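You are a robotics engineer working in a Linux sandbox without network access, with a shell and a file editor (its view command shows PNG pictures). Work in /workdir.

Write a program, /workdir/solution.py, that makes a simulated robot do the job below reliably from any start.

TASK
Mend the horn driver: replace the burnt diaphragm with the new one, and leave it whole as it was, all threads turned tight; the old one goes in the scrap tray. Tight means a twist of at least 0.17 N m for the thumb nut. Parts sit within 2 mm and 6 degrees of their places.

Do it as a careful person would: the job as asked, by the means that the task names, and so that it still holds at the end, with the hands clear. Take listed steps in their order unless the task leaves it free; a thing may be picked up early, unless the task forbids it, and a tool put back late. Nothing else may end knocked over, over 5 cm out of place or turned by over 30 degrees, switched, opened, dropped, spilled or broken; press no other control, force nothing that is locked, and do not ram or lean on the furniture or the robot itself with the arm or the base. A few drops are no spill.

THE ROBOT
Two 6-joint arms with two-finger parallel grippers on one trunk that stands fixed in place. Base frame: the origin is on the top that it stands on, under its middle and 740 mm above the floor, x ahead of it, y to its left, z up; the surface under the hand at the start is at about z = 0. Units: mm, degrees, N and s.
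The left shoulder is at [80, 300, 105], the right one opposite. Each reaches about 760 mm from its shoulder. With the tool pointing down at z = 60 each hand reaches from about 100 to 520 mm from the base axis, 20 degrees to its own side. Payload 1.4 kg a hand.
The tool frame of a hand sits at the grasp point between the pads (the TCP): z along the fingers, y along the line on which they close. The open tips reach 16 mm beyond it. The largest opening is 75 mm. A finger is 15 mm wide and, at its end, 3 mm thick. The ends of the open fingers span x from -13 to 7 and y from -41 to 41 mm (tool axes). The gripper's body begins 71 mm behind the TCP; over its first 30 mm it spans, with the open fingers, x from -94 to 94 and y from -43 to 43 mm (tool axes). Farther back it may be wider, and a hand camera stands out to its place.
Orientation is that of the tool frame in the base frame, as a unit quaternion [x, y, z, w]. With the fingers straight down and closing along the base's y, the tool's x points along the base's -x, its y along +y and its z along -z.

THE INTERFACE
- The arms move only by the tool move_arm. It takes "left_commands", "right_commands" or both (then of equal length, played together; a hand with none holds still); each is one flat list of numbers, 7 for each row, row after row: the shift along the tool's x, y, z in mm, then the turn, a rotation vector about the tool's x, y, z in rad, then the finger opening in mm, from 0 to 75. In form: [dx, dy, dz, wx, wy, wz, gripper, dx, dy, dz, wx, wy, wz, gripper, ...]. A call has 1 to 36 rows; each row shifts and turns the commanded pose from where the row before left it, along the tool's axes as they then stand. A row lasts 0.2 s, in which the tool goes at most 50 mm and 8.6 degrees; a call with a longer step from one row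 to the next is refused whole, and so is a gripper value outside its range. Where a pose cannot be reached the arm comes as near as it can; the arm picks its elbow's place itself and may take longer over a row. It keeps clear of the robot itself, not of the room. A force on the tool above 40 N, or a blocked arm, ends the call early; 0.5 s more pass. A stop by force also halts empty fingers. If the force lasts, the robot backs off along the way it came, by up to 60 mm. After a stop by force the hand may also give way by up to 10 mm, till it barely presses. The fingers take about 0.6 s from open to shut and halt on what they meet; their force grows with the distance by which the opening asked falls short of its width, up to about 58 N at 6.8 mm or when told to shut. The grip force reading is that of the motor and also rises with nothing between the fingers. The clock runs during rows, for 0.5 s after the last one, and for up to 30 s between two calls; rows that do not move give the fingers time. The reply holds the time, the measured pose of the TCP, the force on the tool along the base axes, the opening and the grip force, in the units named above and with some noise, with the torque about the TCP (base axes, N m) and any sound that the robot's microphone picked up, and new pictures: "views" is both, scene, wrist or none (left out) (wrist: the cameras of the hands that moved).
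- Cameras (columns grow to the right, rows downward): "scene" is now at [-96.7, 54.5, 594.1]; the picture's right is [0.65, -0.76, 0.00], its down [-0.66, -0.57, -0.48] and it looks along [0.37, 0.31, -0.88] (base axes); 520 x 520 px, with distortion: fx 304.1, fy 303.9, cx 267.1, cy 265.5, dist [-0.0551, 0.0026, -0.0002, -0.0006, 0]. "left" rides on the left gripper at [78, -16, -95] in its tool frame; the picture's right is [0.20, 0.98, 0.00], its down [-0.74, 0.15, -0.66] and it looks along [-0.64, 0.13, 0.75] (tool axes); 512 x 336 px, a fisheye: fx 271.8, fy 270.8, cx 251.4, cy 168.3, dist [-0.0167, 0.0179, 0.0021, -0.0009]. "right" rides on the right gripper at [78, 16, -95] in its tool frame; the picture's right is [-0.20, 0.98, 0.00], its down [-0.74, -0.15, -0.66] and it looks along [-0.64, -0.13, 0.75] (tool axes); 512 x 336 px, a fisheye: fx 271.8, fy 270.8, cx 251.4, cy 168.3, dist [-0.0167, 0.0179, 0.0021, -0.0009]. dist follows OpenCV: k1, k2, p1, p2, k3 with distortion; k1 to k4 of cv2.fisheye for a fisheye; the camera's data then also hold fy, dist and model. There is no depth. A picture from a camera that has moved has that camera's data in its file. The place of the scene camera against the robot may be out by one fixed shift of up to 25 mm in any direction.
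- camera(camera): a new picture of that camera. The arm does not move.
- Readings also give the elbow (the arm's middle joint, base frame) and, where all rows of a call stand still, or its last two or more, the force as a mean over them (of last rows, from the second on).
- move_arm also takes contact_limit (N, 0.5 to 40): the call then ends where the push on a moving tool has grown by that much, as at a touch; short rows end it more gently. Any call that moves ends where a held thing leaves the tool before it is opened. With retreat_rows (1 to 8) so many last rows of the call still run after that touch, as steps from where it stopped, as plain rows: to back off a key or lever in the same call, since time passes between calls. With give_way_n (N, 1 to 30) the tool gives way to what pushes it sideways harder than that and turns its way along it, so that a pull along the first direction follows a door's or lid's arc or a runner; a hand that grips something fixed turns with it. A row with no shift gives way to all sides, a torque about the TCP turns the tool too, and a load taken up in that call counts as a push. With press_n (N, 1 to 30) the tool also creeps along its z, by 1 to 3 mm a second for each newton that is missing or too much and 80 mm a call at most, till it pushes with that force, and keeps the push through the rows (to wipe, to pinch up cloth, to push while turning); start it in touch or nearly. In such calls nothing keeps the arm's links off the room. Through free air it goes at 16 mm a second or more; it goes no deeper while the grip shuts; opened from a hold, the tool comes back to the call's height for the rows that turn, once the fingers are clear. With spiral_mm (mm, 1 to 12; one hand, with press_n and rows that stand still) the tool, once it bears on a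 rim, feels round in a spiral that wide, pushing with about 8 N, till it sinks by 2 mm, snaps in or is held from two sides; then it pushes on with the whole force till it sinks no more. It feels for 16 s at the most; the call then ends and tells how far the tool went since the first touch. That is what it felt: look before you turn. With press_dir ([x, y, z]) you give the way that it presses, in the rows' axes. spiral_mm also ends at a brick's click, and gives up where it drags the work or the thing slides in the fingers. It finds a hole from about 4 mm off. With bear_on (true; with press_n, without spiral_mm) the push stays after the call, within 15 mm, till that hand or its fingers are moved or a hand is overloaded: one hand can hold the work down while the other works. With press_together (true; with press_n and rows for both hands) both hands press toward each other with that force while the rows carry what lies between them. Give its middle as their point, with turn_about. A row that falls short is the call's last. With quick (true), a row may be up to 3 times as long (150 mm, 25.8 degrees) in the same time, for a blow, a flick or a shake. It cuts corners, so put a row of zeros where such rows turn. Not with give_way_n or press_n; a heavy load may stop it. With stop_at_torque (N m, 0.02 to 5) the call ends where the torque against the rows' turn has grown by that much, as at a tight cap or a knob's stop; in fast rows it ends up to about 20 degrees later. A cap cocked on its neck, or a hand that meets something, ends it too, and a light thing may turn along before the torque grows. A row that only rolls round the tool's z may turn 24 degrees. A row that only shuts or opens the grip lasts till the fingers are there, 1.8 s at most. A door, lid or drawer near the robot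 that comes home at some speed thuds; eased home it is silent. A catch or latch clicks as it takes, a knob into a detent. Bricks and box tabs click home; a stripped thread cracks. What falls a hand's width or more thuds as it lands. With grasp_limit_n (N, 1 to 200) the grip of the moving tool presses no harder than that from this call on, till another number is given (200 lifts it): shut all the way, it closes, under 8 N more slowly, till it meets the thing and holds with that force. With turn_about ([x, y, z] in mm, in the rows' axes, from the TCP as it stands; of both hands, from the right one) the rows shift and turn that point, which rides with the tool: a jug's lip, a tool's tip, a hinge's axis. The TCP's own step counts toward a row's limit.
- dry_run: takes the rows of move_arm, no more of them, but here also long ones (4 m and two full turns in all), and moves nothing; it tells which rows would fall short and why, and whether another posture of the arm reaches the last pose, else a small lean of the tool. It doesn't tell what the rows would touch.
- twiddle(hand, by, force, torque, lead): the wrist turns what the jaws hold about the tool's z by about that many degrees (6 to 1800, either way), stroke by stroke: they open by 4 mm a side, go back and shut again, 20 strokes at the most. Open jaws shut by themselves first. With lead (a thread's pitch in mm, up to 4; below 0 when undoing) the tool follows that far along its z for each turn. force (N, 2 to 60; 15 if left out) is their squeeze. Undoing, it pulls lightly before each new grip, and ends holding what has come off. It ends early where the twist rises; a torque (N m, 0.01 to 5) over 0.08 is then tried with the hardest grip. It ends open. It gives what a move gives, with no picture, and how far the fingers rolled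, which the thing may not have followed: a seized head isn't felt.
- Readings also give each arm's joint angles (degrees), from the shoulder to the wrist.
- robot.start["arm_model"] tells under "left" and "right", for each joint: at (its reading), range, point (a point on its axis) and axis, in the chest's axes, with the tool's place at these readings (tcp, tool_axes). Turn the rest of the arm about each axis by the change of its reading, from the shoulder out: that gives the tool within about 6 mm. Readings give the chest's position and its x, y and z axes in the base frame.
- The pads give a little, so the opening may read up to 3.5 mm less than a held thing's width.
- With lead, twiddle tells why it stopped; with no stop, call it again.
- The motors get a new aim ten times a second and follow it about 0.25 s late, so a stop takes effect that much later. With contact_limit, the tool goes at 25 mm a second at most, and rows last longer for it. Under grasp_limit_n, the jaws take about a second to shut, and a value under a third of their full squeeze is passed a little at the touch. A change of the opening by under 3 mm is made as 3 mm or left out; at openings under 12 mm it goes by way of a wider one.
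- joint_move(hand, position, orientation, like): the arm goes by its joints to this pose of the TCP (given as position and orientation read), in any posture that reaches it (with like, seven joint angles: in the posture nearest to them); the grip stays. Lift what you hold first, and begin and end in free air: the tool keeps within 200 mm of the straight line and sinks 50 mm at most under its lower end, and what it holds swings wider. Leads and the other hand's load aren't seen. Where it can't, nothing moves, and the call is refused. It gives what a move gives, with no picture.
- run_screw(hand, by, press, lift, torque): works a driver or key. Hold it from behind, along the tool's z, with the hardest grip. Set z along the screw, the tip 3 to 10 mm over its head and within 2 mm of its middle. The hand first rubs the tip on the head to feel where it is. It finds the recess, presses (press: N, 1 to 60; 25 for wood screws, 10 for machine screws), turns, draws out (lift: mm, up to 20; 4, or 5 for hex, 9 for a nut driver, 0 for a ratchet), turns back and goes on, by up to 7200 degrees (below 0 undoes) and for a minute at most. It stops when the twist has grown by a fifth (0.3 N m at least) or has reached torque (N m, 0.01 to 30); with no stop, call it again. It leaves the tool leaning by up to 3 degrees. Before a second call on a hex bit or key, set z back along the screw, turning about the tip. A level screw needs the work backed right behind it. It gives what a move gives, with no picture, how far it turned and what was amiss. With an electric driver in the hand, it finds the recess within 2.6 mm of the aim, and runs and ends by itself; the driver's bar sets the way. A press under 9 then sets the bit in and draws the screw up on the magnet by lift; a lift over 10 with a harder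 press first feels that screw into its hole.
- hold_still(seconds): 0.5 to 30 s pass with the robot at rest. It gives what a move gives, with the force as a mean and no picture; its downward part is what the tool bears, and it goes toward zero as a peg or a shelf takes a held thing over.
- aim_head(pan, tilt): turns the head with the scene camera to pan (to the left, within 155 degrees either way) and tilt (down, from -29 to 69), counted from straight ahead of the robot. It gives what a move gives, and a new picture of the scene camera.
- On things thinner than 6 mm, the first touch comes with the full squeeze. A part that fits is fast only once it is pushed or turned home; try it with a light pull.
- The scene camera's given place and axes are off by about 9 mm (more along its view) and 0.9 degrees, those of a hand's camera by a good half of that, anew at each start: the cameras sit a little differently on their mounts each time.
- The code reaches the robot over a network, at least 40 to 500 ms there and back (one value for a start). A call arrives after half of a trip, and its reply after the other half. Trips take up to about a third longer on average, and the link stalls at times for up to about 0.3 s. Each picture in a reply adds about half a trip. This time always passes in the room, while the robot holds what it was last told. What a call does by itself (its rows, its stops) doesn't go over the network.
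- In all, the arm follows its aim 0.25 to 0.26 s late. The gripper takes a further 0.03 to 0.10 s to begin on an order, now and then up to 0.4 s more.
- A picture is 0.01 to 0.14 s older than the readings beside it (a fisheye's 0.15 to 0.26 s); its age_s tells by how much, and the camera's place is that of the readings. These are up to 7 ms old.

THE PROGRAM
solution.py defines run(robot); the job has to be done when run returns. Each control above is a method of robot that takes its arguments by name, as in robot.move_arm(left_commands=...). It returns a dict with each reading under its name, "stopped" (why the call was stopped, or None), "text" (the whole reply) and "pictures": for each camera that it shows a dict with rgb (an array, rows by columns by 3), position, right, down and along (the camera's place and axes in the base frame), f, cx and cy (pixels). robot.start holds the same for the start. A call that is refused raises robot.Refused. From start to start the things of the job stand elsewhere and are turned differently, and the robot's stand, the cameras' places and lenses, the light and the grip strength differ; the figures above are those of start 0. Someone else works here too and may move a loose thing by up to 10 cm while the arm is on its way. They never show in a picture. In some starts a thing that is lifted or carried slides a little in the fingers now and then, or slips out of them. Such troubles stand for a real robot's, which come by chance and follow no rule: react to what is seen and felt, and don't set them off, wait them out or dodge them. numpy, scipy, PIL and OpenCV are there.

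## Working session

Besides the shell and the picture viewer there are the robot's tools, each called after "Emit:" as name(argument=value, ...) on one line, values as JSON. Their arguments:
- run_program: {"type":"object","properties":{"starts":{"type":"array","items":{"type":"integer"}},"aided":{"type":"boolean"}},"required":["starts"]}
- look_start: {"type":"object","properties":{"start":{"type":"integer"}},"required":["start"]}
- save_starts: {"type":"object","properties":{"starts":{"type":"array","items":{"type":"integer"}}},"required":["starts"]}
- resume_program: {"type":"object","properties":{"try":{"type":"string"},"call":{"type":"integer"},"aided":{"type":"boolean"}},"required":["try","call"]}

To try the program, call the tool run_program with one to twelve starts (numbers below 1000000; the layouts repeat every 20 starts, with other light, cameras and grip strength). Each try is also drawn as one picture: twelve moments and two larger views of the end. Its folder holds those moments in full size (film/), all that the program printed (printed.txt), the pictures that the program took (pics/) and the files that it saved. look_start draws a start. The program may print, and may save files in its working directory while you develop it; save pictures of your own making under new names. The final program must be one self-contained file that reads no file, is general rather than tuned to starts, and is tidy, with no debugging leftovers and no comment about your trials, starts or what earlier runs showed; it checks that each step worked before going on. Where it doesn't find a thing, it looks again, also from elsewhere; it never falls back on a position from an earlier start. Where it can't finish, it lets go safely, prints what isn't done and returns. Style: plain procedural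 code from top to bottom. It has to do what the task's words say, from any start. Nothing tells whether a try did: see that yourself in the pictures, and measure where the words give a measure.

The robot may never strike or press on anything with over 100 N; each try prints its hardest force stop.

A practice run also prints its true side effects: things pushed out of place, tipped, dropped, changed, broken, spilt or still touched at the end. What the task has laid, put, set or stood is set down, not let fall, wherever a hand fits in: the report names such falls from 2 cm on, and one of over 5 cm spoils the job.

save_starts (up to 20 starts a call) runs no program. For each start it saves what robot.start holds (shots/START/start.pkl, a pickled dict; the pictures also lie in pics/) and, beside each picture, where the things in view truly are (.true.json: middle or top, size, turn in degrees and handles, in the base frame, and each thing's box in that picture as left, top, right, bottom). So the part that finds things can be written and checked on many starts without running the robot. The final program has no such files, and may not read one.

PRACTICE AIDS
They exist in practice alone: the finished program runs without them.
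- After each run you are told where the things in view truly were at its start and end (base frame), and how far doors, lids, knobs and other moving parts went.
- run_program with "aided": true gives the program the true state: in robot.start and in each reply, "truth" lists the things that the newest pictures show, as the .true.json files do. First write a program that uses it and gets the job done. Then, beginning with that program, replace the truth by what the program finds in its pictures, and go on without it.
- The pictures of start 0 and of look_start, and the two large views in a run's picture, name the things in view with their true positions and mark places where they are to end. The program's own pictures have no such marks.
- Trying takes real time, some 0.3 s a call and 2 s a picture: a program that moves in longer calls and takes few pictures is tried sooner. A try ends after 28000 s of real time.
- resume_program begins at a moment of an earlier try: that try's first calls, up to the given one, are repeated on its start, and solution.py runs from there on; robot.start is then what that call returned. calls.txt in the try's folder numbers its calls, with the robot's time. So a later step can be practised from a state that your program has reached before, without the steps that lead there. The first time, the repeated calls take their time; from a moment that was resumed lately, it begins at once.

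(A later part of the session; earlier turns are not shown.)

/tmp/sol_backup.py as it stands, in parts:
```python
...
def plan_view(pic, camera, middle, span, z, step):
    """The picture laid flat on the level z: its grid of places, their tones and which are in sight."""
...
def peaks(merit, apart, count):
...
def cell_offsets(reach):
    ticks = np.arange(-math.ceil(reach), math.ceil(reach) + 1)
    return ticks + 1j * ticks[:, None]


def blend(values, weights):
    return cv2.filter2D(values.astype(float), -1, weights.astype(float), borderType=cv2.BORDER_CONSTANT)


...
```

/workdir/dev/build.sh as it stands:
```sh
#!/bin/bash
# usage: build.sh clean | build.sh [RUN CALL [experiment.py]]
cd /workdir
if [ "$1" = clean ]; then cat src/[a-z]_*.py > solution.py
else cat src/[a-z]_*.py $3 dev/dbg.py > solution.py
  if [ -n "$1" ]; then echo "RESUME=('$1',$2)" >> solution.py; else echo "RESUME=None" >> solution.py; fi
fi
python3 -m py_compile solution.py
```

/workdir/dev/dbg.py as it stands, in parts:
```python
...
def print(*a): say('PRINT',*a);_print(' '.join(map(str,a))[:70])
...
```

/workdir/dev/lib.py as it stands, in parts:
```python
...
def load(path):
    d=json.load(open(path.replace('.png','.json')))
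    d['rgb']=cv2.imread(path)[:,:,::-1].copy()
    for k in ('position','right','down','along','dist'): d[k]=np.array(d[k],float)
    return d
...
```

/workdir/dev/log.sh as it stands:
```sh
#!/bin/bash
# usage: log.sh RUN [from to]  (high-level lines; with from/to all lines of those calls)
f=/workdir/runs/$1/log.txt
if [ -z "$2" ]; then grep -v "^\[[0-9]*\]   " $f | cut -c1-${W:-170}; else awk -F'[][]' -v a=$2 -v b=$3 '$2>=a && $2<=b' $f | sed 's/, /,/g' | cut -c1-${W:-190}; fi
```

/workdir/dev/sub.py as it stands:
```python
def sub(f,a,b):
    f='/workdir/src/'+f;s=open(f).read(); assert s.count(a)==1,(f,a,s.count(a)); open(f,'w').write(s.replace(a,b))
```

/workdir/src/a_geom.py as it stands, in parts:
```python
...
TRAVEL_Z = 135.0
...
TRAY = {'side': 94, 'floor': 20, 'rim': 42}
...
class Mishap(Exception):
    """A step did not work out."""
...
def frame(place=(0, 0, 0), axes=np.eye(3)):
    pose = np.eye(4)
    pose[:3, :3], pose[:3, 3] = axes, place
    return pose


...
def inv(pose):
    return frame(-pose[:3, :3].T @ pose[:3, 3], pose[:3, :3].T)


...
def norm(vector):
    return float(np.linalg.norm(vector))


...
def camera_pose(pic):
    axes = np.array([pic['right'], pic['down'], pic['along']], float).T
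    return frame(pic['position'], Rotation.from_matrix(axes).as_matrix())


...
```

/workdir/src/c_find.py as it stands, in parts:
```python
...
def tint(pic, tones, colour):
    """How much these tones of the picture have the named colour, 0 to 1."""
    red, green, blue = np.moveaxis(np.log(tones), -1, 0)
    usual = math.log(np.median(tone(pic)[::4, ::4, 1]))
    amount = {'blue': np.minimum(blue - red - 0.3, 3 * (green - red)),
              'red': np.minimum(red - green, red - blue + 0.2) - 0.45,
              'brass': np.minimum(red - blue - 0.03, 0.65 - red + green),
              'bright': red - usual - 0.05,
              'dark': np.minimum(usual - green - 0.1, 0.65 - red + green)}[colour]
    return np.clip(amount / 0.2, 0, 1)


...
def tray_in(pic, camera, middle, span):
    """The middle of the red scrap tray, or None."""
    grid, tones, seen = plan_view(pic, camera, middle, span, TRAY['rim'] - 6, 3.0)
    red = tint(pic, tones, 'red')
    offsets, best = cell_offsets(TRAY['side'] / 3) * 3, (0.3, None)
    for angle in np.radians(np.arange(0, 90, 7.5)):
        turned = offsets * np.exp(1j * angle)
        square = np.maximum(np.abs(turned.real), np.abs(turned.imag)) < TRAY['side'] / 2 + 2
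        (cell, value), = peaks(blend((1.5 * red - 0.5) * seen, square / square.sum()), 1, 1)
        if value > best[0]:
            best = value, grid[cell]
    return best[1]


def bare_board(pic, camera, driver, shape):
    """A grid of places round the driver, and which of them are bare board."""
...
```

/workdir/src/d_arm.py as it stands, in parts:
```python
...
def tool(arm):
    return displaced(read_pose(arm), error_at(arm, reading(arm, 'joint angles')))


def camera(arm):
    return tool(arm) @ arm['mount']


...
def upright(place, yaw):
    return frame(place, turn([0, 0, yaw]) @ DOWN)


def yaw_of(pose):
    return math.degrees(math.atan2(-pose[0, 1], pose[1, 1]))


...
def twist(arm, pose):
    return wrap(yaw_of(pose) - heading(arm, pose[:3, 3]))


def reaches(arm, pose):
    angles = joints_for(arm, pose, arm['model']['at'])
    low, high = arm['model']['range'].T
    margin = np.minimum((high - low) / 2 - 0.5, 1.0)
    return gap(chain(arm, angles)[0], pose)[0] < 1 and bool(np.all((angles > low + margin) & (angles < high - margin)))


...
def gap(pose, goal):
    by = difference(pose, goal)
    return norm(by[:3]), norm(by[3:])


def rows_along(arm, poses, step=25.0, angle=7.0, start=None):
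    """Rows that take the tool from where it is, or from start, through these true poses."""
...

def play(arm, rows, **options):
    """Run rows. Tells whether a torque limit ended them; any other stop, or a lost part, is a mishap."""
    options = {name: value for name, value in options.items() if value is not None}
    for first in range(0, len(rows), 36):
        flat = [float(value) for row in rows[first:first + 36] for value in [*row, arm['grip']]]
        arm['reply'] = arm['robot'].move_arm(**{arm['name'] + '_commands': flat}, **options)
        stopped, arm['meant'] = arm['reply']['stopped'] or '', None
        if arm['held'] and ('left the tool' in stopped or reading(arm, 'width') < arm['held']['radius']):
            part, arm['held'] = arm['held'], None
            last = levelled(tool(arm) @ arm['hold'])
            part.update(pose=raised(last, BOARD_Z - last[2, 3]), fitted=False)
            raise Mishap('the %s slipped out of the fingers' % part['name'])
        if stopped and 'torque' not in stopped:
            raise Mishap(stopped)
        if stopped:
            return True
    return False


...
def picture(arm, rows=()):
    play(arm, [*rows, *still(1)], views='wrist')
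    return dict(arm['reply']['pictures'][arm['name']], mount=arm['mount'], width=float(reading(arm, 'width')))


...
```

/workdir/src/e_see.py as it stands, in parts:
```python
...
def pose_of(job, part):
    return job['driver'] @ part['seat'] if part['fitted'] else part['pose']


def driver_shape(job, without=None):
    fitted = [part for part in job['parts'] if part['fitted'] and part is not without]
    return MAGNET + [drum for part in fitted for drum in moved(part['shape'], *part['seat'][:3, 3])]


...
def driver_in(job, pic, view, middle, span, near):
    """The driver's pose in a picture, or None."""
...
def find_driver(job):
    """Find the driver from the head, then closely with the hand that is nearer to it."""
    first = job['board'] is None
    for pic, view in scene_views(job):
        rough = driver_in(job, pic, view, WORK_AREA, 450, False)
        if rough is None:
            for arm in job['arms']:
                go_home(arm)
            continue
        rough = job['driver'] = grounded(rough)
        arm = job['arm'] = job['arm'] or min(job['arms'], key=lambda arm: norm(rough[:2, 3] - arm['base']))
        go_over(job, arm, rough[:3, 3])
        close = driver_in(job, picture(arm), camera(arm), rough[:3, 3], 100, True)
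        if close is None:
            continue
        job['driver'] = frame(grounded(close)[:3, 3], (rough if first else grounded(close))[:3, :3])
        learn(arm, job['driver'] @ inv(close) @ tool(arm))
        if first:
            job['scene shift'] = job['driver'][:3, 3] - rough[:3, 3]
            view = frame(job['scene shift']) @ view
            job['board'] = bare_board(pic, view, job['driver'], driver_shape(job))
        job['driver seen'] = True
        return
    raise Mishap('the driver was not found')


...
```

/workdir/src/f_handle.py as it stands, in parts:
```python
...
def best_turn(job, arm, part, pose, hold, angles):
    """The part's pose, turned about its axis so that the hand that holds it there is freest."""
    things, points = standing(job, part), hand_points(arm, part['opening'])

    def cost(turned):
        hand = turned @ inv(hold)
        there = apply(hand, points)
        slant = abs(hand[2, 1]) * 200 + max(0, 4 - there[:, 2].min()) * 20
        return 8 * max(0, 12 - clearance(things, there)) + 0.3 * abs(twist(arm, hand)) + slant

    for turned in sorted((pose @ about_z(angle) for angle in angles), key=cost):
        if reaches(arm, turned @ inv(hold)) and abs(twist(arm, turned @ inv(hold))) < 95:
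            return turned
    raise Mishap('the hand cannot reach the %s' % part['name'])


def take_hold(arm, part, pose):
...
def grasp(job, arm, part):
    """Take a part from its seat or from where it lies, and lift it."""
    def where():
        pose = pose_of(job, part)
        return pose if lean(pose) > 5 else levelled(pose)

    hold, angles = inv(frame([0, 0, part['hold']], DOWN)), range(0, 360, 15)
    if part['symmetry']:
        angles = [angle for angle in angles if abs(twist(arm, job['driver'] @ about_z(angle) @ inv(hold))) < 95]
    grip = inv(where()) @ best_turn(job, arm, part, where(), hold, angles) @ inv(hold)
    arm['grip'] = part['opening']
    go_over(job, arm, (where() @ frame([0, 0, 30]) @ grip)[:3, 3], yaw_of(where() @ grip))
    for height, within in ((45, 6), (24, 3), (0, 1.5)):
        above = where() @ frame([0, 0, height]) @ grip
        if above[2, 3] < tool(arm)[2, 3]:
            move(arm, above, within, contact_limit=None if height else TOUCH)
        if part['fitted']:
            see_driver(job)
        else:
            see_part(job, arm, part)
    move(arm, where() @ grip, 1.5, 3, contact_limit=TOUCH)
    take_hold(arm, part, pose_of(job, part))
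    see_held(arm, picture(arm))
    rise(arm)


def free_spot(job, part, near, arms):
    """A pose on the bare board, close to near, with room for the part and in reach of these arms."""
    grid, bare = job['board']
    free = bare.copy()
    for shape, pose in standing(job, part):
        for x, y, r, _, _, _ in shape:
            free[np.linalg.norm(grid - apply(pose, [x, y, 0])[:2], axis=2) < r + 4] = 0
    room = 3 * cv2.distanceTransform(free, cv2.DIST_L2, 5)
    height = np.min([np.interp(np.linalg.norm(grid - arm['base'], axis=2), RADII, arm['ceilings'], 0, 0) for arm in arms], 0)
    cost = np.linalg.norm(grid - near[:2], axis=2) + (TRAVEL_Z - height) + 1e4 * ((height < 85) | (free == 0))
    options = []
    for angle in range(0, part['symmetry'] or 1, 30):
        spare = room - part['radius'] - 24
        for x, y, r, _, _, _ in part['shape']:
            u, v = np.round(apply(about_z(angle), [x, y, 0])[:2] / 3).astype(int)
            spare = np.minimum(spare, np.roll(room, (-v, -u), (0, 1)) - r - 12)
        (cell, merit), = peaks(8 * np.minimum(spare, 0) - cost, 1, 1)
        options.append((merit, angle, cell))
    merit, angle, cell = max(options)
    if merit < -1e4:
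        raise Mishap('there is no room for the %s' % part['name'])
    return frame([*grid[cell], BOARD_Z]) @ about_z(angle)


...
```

View /workdir/pics/a.png

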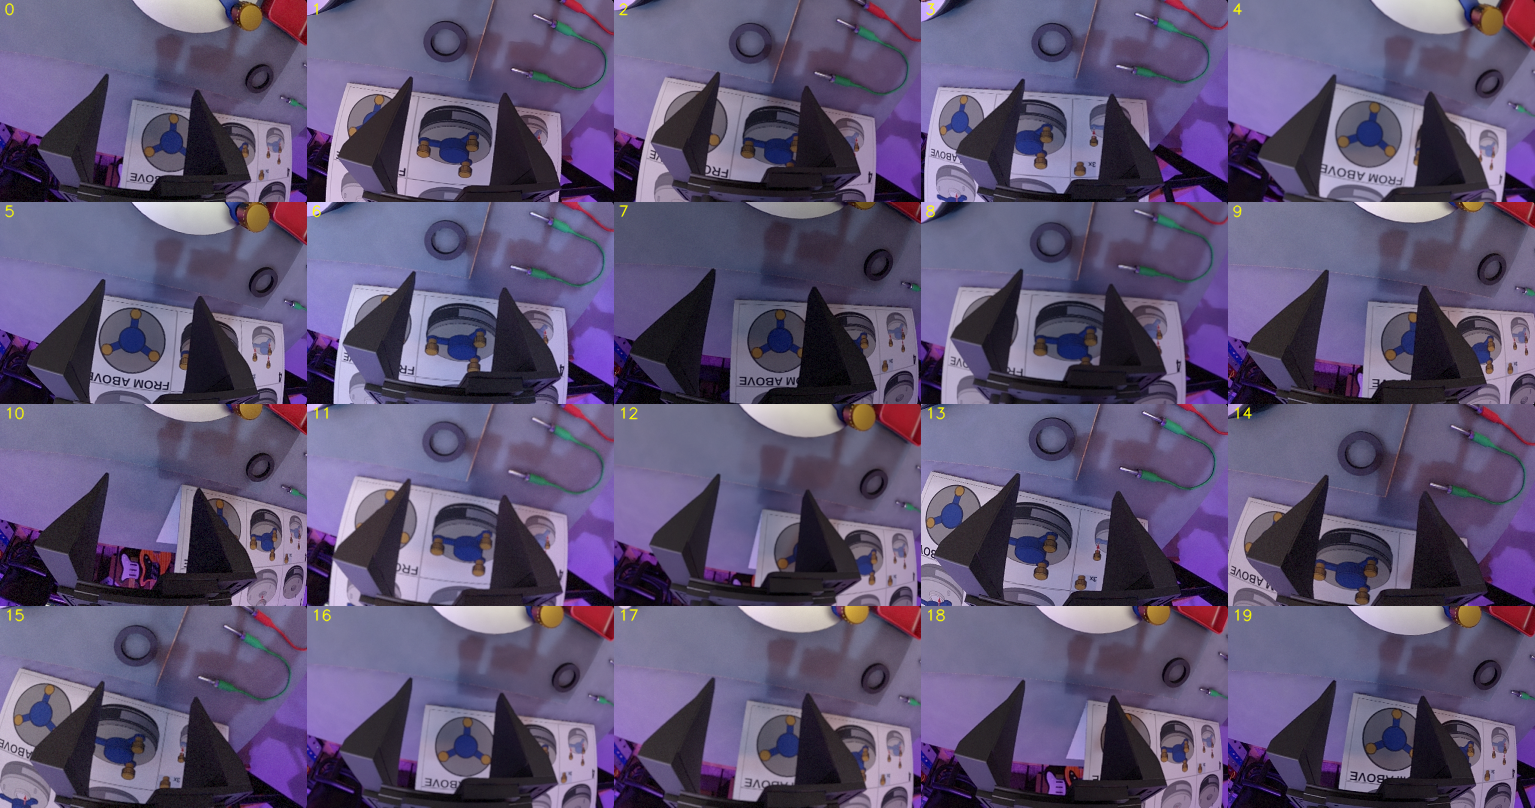

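View /workdir/pics/b.png

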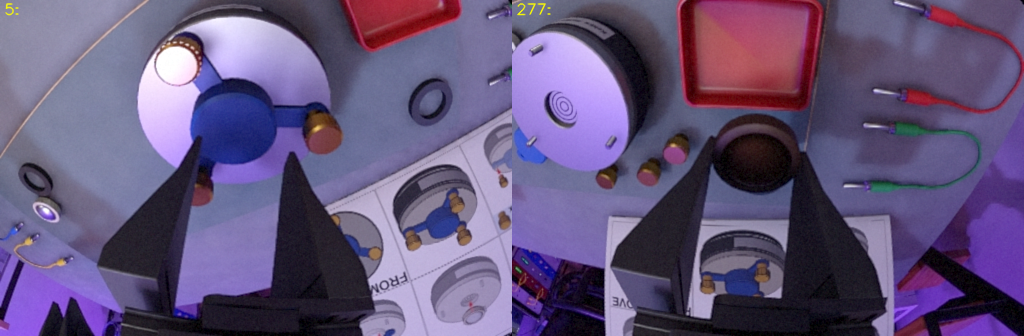

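```bash
cd /workdir; cat > dev/t21.py <<'E'
exec(open('/workdir/dev/lib.py').read())
import re
def tint_new(pic,tones,colour):
    red, green, blue = np.moveaxis(np.log(tones), -1, 0)
    return np.clip(np.minimum(red-green-0.25,red-blue-0.02)/0.2,0,1)
tint=tint_new
def tray_val(pic, camera, middle, span):
    grid, tones, seen = plan_view(pic, camera, middle, span, TRAY['rim'] - 6, 3.0)
    red = tint(pic, tones, 'red')
    offsets, best = cell_offsets(TRAY['side'] / 3) * 3, (0., None)
    for angle in np.radians(np.arange(0, 90, 7.5)):
        turned = offsets * np.exp(1j * angle)
        square = np.maximum(np.abs(turned.real), np.abs(turned.imag)) < TRAY['side'] / 2 + 2
        (cell, value), = peaks(blend((1.5 * red - 0.5) * seen, square / square.sum()), 1, 1)
        if value > best[0]:
            best = value, grid[cell]
    return best
for run in sorted(glob.glob('/workdir/runs/01[58]_*')):
    F=pickle.load(open(run+'/fits.pkl','rb'));s=int(run.split('start')[1])
    tr=np.array([255,460 if s in (0,4,5,7,9,10,12,16,17,18,19) else 260])
    calls=sorted({int(m) for m in re.findall(r'\[(\d+)\] <tray_in',open(run+'/log.txt').read())})[:9]
    first=[c for c in sorted(F) if c<9]
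    out=[]
    for c in first+calls:
        p=F[c][0]
        if p is None: continue
        hand=p['model']=='fisheye'
        v,g=tray_val(p,camera_pose(p),tr+[30,-100],300)
        out.append('%d%s %.2f %s'%(c,'h' if hand else 's',v,None if g is None else np.round(g[:2]-tr).astype(int).tolist()))
    print(run[-11:],'; '.join(out))
E
python3 dev/t21.py
```

```text
/015_start0 1s 0.00 None; 5h 0.93 [9, 11]; 7h 0.93 [9, 11]; 8h 0.93 [9, 11]
/015_start1 1s 0.98 [-3, 11]; 5h 0.37 [6, -1]; 7h 0.37 [6, -1]; 8h 0.37 [6, -1]; 268s 0.98 [-3, 11]; 282h 0.90 [3, 2]; 284h 0.75 [3, 2]; 286h 0.58 [3, 5]
/015_start2 1s 0.97 [12, 5]; 5h 0.29 [6, -19]; 7h 0.28 [6, -19]; 8h 0.28 [6, -19]; 267s 0.98 [12, 5]; 284h 0.83 [9, -4]; 286h 0.67 [6, -4]; 288h 0.46 [3, -4]; 289s 0.68 [9, -1]; 292h 0.79 [6, -4]; 295h 0.67 [6, -4]; 297h 0.48 [3, -4]; 298s 0.69 [9, -1]
/015_start4 1s 0.00 None; 5h 0.97 [12, 20]; 7h 0.97 [12, 20]; 8h 0.98 [12, 20]; 214s 0.00 None; 216s 0.00 None; 218s 0.47 [27, 2]; 230h 0.82 [-9, 5]; 232h 0.73 [-6, -1]; 234h 0.58 [-6, -4]
/015_start7 1s 0.00 None; 5h 0.96 [-15, -1]; 7h 0.95 [-15, -1]; 8h 0.95 [-15, -1]; 188s 0.00 None; 190s 0.00 None; 192s 0.67 [-3, 17]; 205h 0.74 [0, -10]; 207h 0.63 [0, -10]; 209h 0.49 [3, -10]; 212h 0.39 [-3, -13]; 213s 0.94 [-6, 20]; 215h 0.73 [0, -10]
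/018_start0 1s 0.00 None; 5h 0.93 [9, 11]; 7h 0.93 [9, 11]; 8h 0.93 [9, 11]; 196s 0.00 None; 198s 0.00 None; 200s 0.56 [-12, -16]; 214h 0.59 [-3, 2]; 218h 0.64 [-3, -1]; 220h 0.46 [-3, -1]
018_start12 1s 0.17 [-6, 17]; 5h 0.90 [12, -4]; 7h 0.90 [9, -4]; 8h 0.90 [9, -4]; 196s 0.02 [-6, 26]; 198s 0.00 None; 200s 0.39 [0, -19]; 212h 0.66 [3, 17]; 215h 0.62 [0, 17]; 217h 0.49 [-3, 11]
018_start13 1s 0.96 [18, -1]; 5h 0.03 [-9, -4]; 7h 0.03 [-9, -4]; 8h 0.03 [-9, -4]; 253s 0.96 [21, 2]; 272h 0.80 [-12, -7]; 274h 0.48 [-6, -7]; 275s 0.76 [18, -4]; 278h 0.74 [-6, -10]; 280h 0.41 [-12, -7]; 281s 0.75 [18, -4]; 284h 0.76 [-6, -10]; 286h 0.49 [-6, -7]
/018_start3 1s 0.97 [-3, 14]; 5h 0.27 [-9, -13]; 7h 0.27 [-9, -13]; 8h 0.27 [-9, -13]; 255s 0.03 [-15, -7]; 258s 0.00 None; 260s 0.20 [-9, -10]; 262s 0.00 [324, -337]; 264s 0.49 [12, 20]; 277h 0.82 [3, -10]; 278s 0.49 [12, 20]; 280h 0.90 [3, -10]; 281s 0.49 [12, 20]
/018_start5 1s 0.00 None; 5h 0.98 [9, 20]; 7h 0.98 [9, 20]; 8h 0.98 [9, 20]; 198s 0.00 None; 200s 0.00 None; 202s 0.54 [21, 2]; 219h 0.83 [-3, 8]; 221h 0.73 [-3, 5]; 223h 0.55 [0, 2]
/018_start6 1s 0.96 [3, -16]; 5h 0.05 [-6, -4]; 7h 0.05 [-6, -4]; 8h 0.05 [-6, -4]; 237s 0.00 None; 240s 0.00 None; 242s 0.00 None; 244s 0.00 [285, -304]; 246s 0.61 [-3, -16]; 261h 0.66 [0, 2]; 262s 0.64 [-6, -13]; 264h 0.58 [0, 2]; 265s 0.64 [-6, -13]
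/018_start8 1s 0.97 [15, 17]; 5h 0.10 [-18, -22]; 7h 0.10 [-18, -22]; 8h 0.09 [-18, -22]
/018_start9 1s 0.02 [9, 65]; 5h 0.96 [-9, 5]; 7h 0.96 [-9, 5]; 8h 0.96 [-9, 5]; 193s 0.00 None; 195s 0.00 None; 197s 0.41 [30, 11]; 209h 0.77 [0, 5]; 212h 0.69 [0, 2]; 214h 0.55 [0, -1]; 218h 0.52 [0, -1]; 219s 0.92 [24, 17]; 221h 0.72 [0, 2]
```

```bash
cd /workdir; ls dev; cat runs/019_start8/printed.txt | head -30 | cut -c1-400; cat solution.py | tail -30; W=230 dev/log.sh 018_start8 8 34 | grep -v "  fit" | cut -c1-260
```

```text
base.py
build.sh
crop.py
dbg.py
e1.py
e2.py
e3.py
e4.py
e5.py
e6.py
e7.py
edge.py
fing.pkl
lib.py
lint.py
log.sh
mont.py
show.py
sub.py
sum.sh
t1.py
t10.py
t11.py
t2.py
t20.py
t21.py
t3.py
t4.py
t5.py
t6.py
t7.py
t8.py
t9.py
vis.py
    play(arm, [*rows, *still(1)], views='wrist')
    return dict(arm['reply']['pictures'][arm['name']], mount=arm['mount'], width=float(reading(arm, 'width')))


def calibrate(arm):
    """Find where the camera sits against the fingers."""
    pics = []
    for opening in (45, 75):
        set_grip(arm, opening)
        pics.append(picture(arm))
    mount, share = fit_mount(pics, arm['mount'])
    if share > 0.6:
        arm.update(mount=mount, calibrated=True)

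import time
def run(robot):
    arm=new_arm(robot,'right');out=open('out.txt','w')
    def dry(goal):
        top=upright([*goal[:2,3],135],yaw_of(goal))
        rows=rows_along(arm,[top,goal],500,120)
        r=robot.dry_run(right_commands=[float(v) for row in rows for v in [*row,60]])
        return r
    r=dry(upright([186,-221,42],32));print({k:v for k,v in r.items()},file=out)
    r=dry(upright([286,-221,42],32));print({k:v for k,v in r.items()},file=out)
    t=time.time()
    for way in (0,35,70):
      for rad in (110,130,150,170,190):
        p=arm['base']+rad*np.array([math.cos(math.radians(way)),math.sin(math.radians(way))])
        print(way,rad,' '.join(''.join('x' if 'short' in dry(upright([*p,z],way+tw))['text'].replace('no row falls short','') else '.' for tw in (-90,-60,-30,0,30,60,90)) for z in (22,42)),file=out)
    print(time.time()-t,robot.hold_still(seconds=.5)['time_s'],file=out)
[8]   . move l 1 [0.0,0.0,0.0] 0 g75 views=wrist t 9.7 [295.6,117.1,136.4] F [-0.7,0.3,-0.5] M [0.0,0.0,0.01] w 75.0 0.0 j [80.2,0.6]  
[8] <find_driver -> None
[9]   . came l 1 [0,0,0] 0 g0 camer=scene t None None F None M None w None None j [0,0]  taken
[10]   . move l 9 [-28.9,208.0,-2.8] -37 g75  t 13.1 [397.8,304.1,137.7] F [-2.4,-0.1,-1.5] M [0.0,0.01,-0.02] w 75.0 0.1 j [79.5,-1.7]  
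[11]   . move r 1 [-0.3,-0.1,-10.3] 0 g75  t 14.0 [395.6,-295.7,128.9] F [0.9,0.0,-0.2] M [-0.02,-0.01,-0.02] w 75.0 0.1 j [83.0,0.5]  
[12]   . move r 9 [189.5,97.9,-5.7] -28 g75  t 16.4 [196.0,-226.5,137.6] F [3.2,0.5,0.8] M [0.04,0.02,0.02] w 75.0 0.0 j [79.8,0.2]  
[13]   . move r 2 [0.0,0.0,0.0] 0 g45 grasp=200 t 17.7 [194.8,-226.2,137.8] F [1.2,0.1,1.4] M [0.02,0.01,0.02] w 45.0 0.1 j [79.9,0.3]  
[14]   . move r 1 [0.0,0.0,0.0] 0 g45 views=wrist t 18.5 [194.8,-226.2,137.8] F [1.8,0.3,0.4] M [0.02,-0.04,0.01] w 45.0 0.1 j [79.9,0.3]  
[15]   . move r 2 [0.0,0.0,0.0] 0 g75 grasp=200 t 20.0 [194.7,-226.3,137.8] F [0.6,-0.6,-0.3] M [0.03,0.01,0.0] w 75.0 0.1 j [79.9,0.3]  
[16]   . move r 1 [0.0,0.0,0.0] 0 g75 views=wrist t 20.9 [194.7,-226.3,137.8] F [0.5,0.1,0.6] M [0.05,0.0,0.03] w 75.0 0.1 j [79.9,0.3]  
[16] <calibrate -> None right True [74.35,9.67,-98.61]
[17]   . move r 1 [0.0,0.0,0.0] 0 g75 views=wrist t 21.8 [194.7,-226.3,137.8] F [0.4,0.6,0.1] M [0.02,-0.02,0.02] w 75.0 0.1 j [79.9,0.3]  
[17] <part_in right new diaphragm -> [185.3,-222.1,18.3]/0
[17] <locate new diaphragm -> right
[18]   . move r 1 [6.4,8.1,2.6] -1 g60  t 23.4 [185.5,-223.4,134.7] F [-0.4,-0.5,1.4] M [0.02,-0.02,0.04] w 60.1 0.0 j [80.5,1.3]  
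[19]   . move r 2 [-0.6,1.4,47.4] 0 g60  t 24.6 [183.3,-221.8,88.6] F [1.5,-0.1,0.6] M [-0.01,0.03,0.01] w 60.1 0.0 j [70.1,1.9]  
[20]   . move r 1 [0.0,0.0,0.0] 0 g60 views=wrist t 25.4 [182.3,-222.7,87.0] F [1.4,0.8,0.6] M [0.0,0.0,0.03] w 60.1 0.0 j [70.0,1.9]  
[21]   . move r 1 [-4.3,-0.6,20.2] 0 g60  t 26.7 [186.9,-220.1,69.4] F [-1.7,-0.1,-0.1] M [0.0,0.03,-0.03] w 60.1 0.1 j [64.7,1.8]  
[22]   . move r 1 [0.0,0.0,0.0] 0 g60 views=wrist t 27.5 [186.8,-220.3,69.2] F [0.0,1.0,1.4] M [-0.02,-0.01,-0.02] w 60.1 0.0 j [64.7,1.8]  
[23]   . move r 2 [0.6,-0.5,26.3] 0 g60 conta=9.0 t 29.0 [186.8,-221.0,56.3] F [-1.0,0.1,0.4] M [-0.05,-0.02,-0.01] w 60.1 0.0 j [61.4,1.6]  right hand out of reach,approached as far as the arm can: row 2 (row 2: the arm would mee
[24]   . move r 1 [0.2,0.1,13.4] 0 g60 conta=9.0 t 29.9 [186.7,-221.1,56.0] F [-0.2,0.8,0.5] M [0.0,-0.01,-0.04] w 60.1 0.0 j [61.4,1.6]  right hand out of reach,approached as far as the arm can: row 1 (row 1: the arm would meet t
[25]   . move r 1 [0.1,0.1,13.1] 0 g60 conta=9.0 t 30.7 [186.7,-221.1,56.0] F [-0.7,0.1,0.3] M [-0.03,-0.02,-0.02] w 60.1 0.1 j [61.4,1.6]  right hand out of reach,approached as far as the arm can: row 1 (row 1: the arm would meet
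[26]   . move r 1 [0.1,0.1,13.1] 0 g60 conta=9.0 t 31.6 [186.7,-221.1,56.0] F [-0.5,0.5,0.9] M [-0.04,0.01,-0.02] w 60.1 0.1 j [61.4,1.6]  right hand out of reach,approached as far as the arm can: row 1 (row 1: the arm would meet 
[27]   . move r 1 [0.1,0.1,13.1] 0 g60 conta=9.0 t 32.4 [186.7,-221.2,55.9] F [0.3,0.4,1.5] M [-0.02,-0.01,-0.01] w 60.1 0.0 j [61.4,1.6]  right hand out of reach,approached as far as the arm can: row 1 (row 1: the arm would meet 
[28]   . move r 1 [0.0,0.0,0.0] 0 g60 views=wrist t 33.3 [186.6,-221.2,55.9] F [-0.2,0.8,0.2] M [-0.02,0.0,-0.02] w 60.1 0.0 j [61.4,1.6]  
[29]   . move r 1 [-0.2,0.1,13.1] 0 g60 conta=9.0 t 34.4 [186.6,-221.3,55.8] F [-1.3,0.7,1.2] M [-0.02,-0.05,-0.03] w 60.1 0.0 j [61.4,1.6]  right hand out of reach,approached as far as the arm can: row 1 (row 1: the arm would mee
[30]   . move r 1 [-0.2,0.2,13.0] 0 g60 conta=9.0 t 35.2 [186.6,-221.3,55.8] F [-0.2,1.5,0.6] M [-0.04,0.03,0.0] w 60.1 0.1 j [61.4,1.6]  right hand out of reach,approached as far as the arm can: row 1 (row 1: the arm would meet t
[31]   . move r 1 [-0.2,0.2,13.0] 0 g60 conta=9.0 t 36.0 [186.6,-221.3,55.8] F [-0.7,0.6,0.8] M [0.0,0.01,-0.02] w 60.1 0.1 j [61.4,1.6]  right hand out of reach,approached as far as the arm can: row 1 (row 1: the arm would meet t
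[32]   . move r 2 [0.0,0.0,0.0] 0 g0 grasp=8 t 40.7 [185.5,-221.6,54.4] F [-0.1,-0.7,0.2] M [-0.04,0.01,-0.03] w 0.0 9.7 j [61.5,1.4]  
[32] <take_hold MISHAP the fingers missed the new diaphragm
[32] PRINT Trying again: the fingers missed the new diaphragm
[33]   . move r 2 [0.0,0.0,0.0] 0 g38 grasp=200 t 41.9 [185.5,-221.7,54.4] F [0.0,-0.8,0.5] M [-0.02,0.04,-0.01] w 38.0 0.0 j [61.5,1.4]  
[34]   . move r 5 [0.1,0.0,-80.6] 0 g38  t 43.6 [184.1,-223.2,130.8] F [0.0,-1.0,-0.8] M [0.03,-0.04,0.04] w 38.0 0.0 j [80.1,1.3]  
```

```bash
cd /workdir; cat runs/019_start8/out.txt | cut -c1-700; ls runs/019_start8; python3 - <<'E'
import json
for s in range(20):
    T={t['name']:t for t in json.load(open(f'/workdir/shots/{s}/pics/000_scene.true.json'))['things']}
    n=T['new diaphragm'];m=T['horn driver magnet']
    print(s,n['centre'],n.get('tilt'),m['centre'][:2],m.get('yaw'), end=' | ')
E
```

```text
{'stopped': None, 'text': "right hand would fall short: row 2 (row 2: the arm would meet the robot's body; short by 15.0 mm and 0.0 degrees; no clear posture reaches the last pose from here; it does with the tool turned by [-13.0, -8.0, 0.0] degrees about the base axes)", 'right hand would fall short': "row 2 (row 2: the arm would meet the robot's body; short by 15.0 mm and 0.0 degrees; no clear posture reaches the last pose from here; it does with the tool turned by [-13.0, -8.0, 0.0] degrees about the base axes)", 'truth': [{'name': 'new diaphragm', 'centre': [188.0, -216.0, 27.0], 'size': [45.0, 45.0, 22.0], 'yaw': 76.0, 'tilt': 0, 'foot_top_z': [16.0, 38.0]}, {'name': 'driver back cap', 
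{'stopped': None, 'text': 'every row is in reach', 'every row is in reach': '', 'truth': [{'name': 'new diaphragm', 'centre': [188.0, -216.0, 27.0], 'size': [45.0, 45.0, 22.0], 'yaw': 76.0, 'tilt': 0, 'foot_top_z': [16.0, 38.0]}, {'name': 'driver back cap', 'centre': [271.0, 105.0, 80.0], 'size': [118.0, 106.0, 23.0], 'yaw': -90.0, 'tilt': 0, 'foot_top_z': [68.0, 91.0]}, {'name': 'thumb nut', 'centre': [229.0, 105.0, 86.0], 'size': [24.0, 24.0, 26.0], 'yaw': -90.0, 'tilt': 0, 'foot_top_z': [73.0, 99.0]}, {'name': 'thumb nut', 'centre': [313.0, 57.0, 86.0], 'size': [24.0, 24.0, 26.0], 'yaw': -90.0, 'tilt': 0, 'foot_top_z': [73.0, 99.0]}, {'name': 'thumb nut', 'centre': [313.0, 153.0, 86.0], '
0 110 xx.xxxx xx.xxxx
0 130 x..xx.x x..xx.x
0 150 ...xx.. ...xx..
0 170 ....... .......
0 190 ....... .......
35 110 xx.xxxx xx.xxxx
35 130 x..xx.x x..xx.x
35 150 ...xx.. ...xx..
35 170 ....... .......
35 190 ....... .......
70 110 xx.xxxx xx.xxxx
70 130 x..xxxx x..xxxx
70 150 x..xxxx x..xxxx
70 170 ....... .......
70 190 ....... .......
35.817824840545654 31.2
calls.txt
film
film.png
out.txt
pics
printed.txt
solution.py
0 [170.0, 98.0, 18.0] 38 [285.0, 305.0] -90.0 | 1 [193.0, -156.0, 27.0] 0 [285.0, 105.0] -90.0 | 2 [290.0, -211.0, 27.0] 0 [285.0, 105.0] -90.0 | 3 [288.0, -214.0, 27.0] 0 [285.0, 105.0] -90.0 | 4 [287.0, 85.0, 27.0] 0 [285.0, 305.0] -90.0 | 5 [202.0, 170.0, 27.0] 0 [285.0, 305.0] -90.0 | 6 [285.0, -211.0, 27.0] 0 [285.0, 105.0] -90.0 | 7 [304.0, 76.0, 27.0] 0 [285.0, 305.0] -90.0 | 8 [188.0, -216.0, 27.0] 0 [285.0, 105.0] -90.0 | 9 [266.0, 102.0, 27.0] 0 [285.0, 305.0] -90.0 | 10 [291.0, 97.0, 27.0] 0 [285.0, 305.0] -90.0 | 11 [307.0, -202.0, 27.0] 0 [285.0, 105.0] -90.0 | 12 [229.0, 191.0, 27.0] 0 [285.0, 305.0] -90.0 | 13 [289.0, -183.0, 28.0] 4 [285.0, 105.0] -90.0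 | 14 [296.0, -203.0, 27.0] 0 [285.0, 105.0] -90.0 | 15 [291.0, -157.0, 27.0] 0 [285.0, 105.0] -90.0 | 16 [192.0, 117.0, 27.0] 0 [285.0, 305.0] -90.0 | 17 [318.0, 89.0, 27.0] 0 [285.0, 305.0] -90.0 | 18 [234.0, 84.0, 27.0] 0 [285.0, 305.0] -90.0 | 19 [200.0, 180.0, 27.0] 0 [285.0, 305.0] -90.0 | 
```

```bash
cd /workdir; cat > /tmp/p1.py <<'E'
exec(open('/workdir/dev/sub.py').read())
sub('c_find.py',"'red': np.minimum(red - green, red - blue + 0.2) - 0.45,","'red': np.minimum(red - green - 0.25, red - blue - 0.02),")
sub('c_find.py',"* 3, (0.3, None)","* 3, (0.25, None)")
sub('d_arm.py','''def play(arm, rows, **options):
''','''def commands(arm, rows):
    return {arm['name'] + '_commands': [float(value) for row in rows for value in [*row, arm['grip']]]}


def clear_of_body(arm, pose):
    """Whether the arm gets down to this pose, with some room, without meeting the robot itself."""
    inward = arm['base'] - pose[:2, 3]
    if norm(inward) > 220:
        return True
    pose = frame([*6 * inward / norm(inward), -4]) @ pose
    rows = rows_along(arm, [upright([*pose[:2, 3], TRAVEL_Z - 20], yaw_of(pose)), pose], 500, 120)
    return 'fall short' not in arm['robot'].dry_run(**commands(arm, rows))['text']


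def play(arm, rows, **options):
''')
sub('d_arm.py','''        flat = [float(value) for row in rows[first:first + 36] for value in [*row, arm['grip']]]
        arm['reply'] = arm['robot'].move_arm(**{arm['name'] + '_commands': flat}, **options)
''','''        arm['reply'] = arm['robot'].move_arm(**commands(arm, rows[first:first + 36]), **options)
''')
sub('f_handle.py','''        if reaches(arm, turned @ inv(hold)) and abs(twist(arm, turned @ inv(hold))) < 95:
''','''        hand = turned @ inv(hold)
        if abs(twist(arm, hand)) < 95 and reaches(arm, hand) and clear_of_body(arm, hand):
''')
sub('f_handle.py','''    take_hold(arm, part, pose_of(job, part))
''','''    if gap(tool(arm), where() @ grip)[0] > 6:
        raise Mishap('the hand does not get down to the %s' % part['name'])
    take_hold(arm, part, pose_of(job, part))
''')
sub('f_handle.py','''    cost = np.linalg.norm(grid - near[:2], axis=2) + (TRAVEL_Z - height) + 1e4 * ((height < 85) | (free == 0))
''','''    cramped = np.max([np.maximum(180 - np.linalg.norm(grid - arm['base'], axis=2), 0) for arm in arms], 0)
    cost = np.linalg.norm(grid - near[:2], axis=2) + TRAVEL_Z - height + 3 * cramped + 1e4 * ((height < 85) | (free == 0))
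''')
sub('e_see.py','''        close = driver_in(job, picture(arm), camera(arm), rough[:3, 3], 100, True)
''','''        near = picture(arm)
        close = driver_in(job, near, camera(arm), rough[:3, 3], 100, True)
''')
sub('e_see.py','''            job['board'] = bare_board(pic, view, job['driver'], driver_shape(job))
''','''            job['board'] = bare_board(pic, view, job['driver'], driver_shape(job))
            trays = [tray_in(*sight, job['driver'][:3, 3], 300) for sight in ((pic, view), (near, camera(arm)))]
            job['tray'] = next((place for place in trays if place is not None), None)
''')
E
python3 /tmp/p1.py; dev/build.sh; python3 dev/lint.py
```

```text
unused [] long []
```

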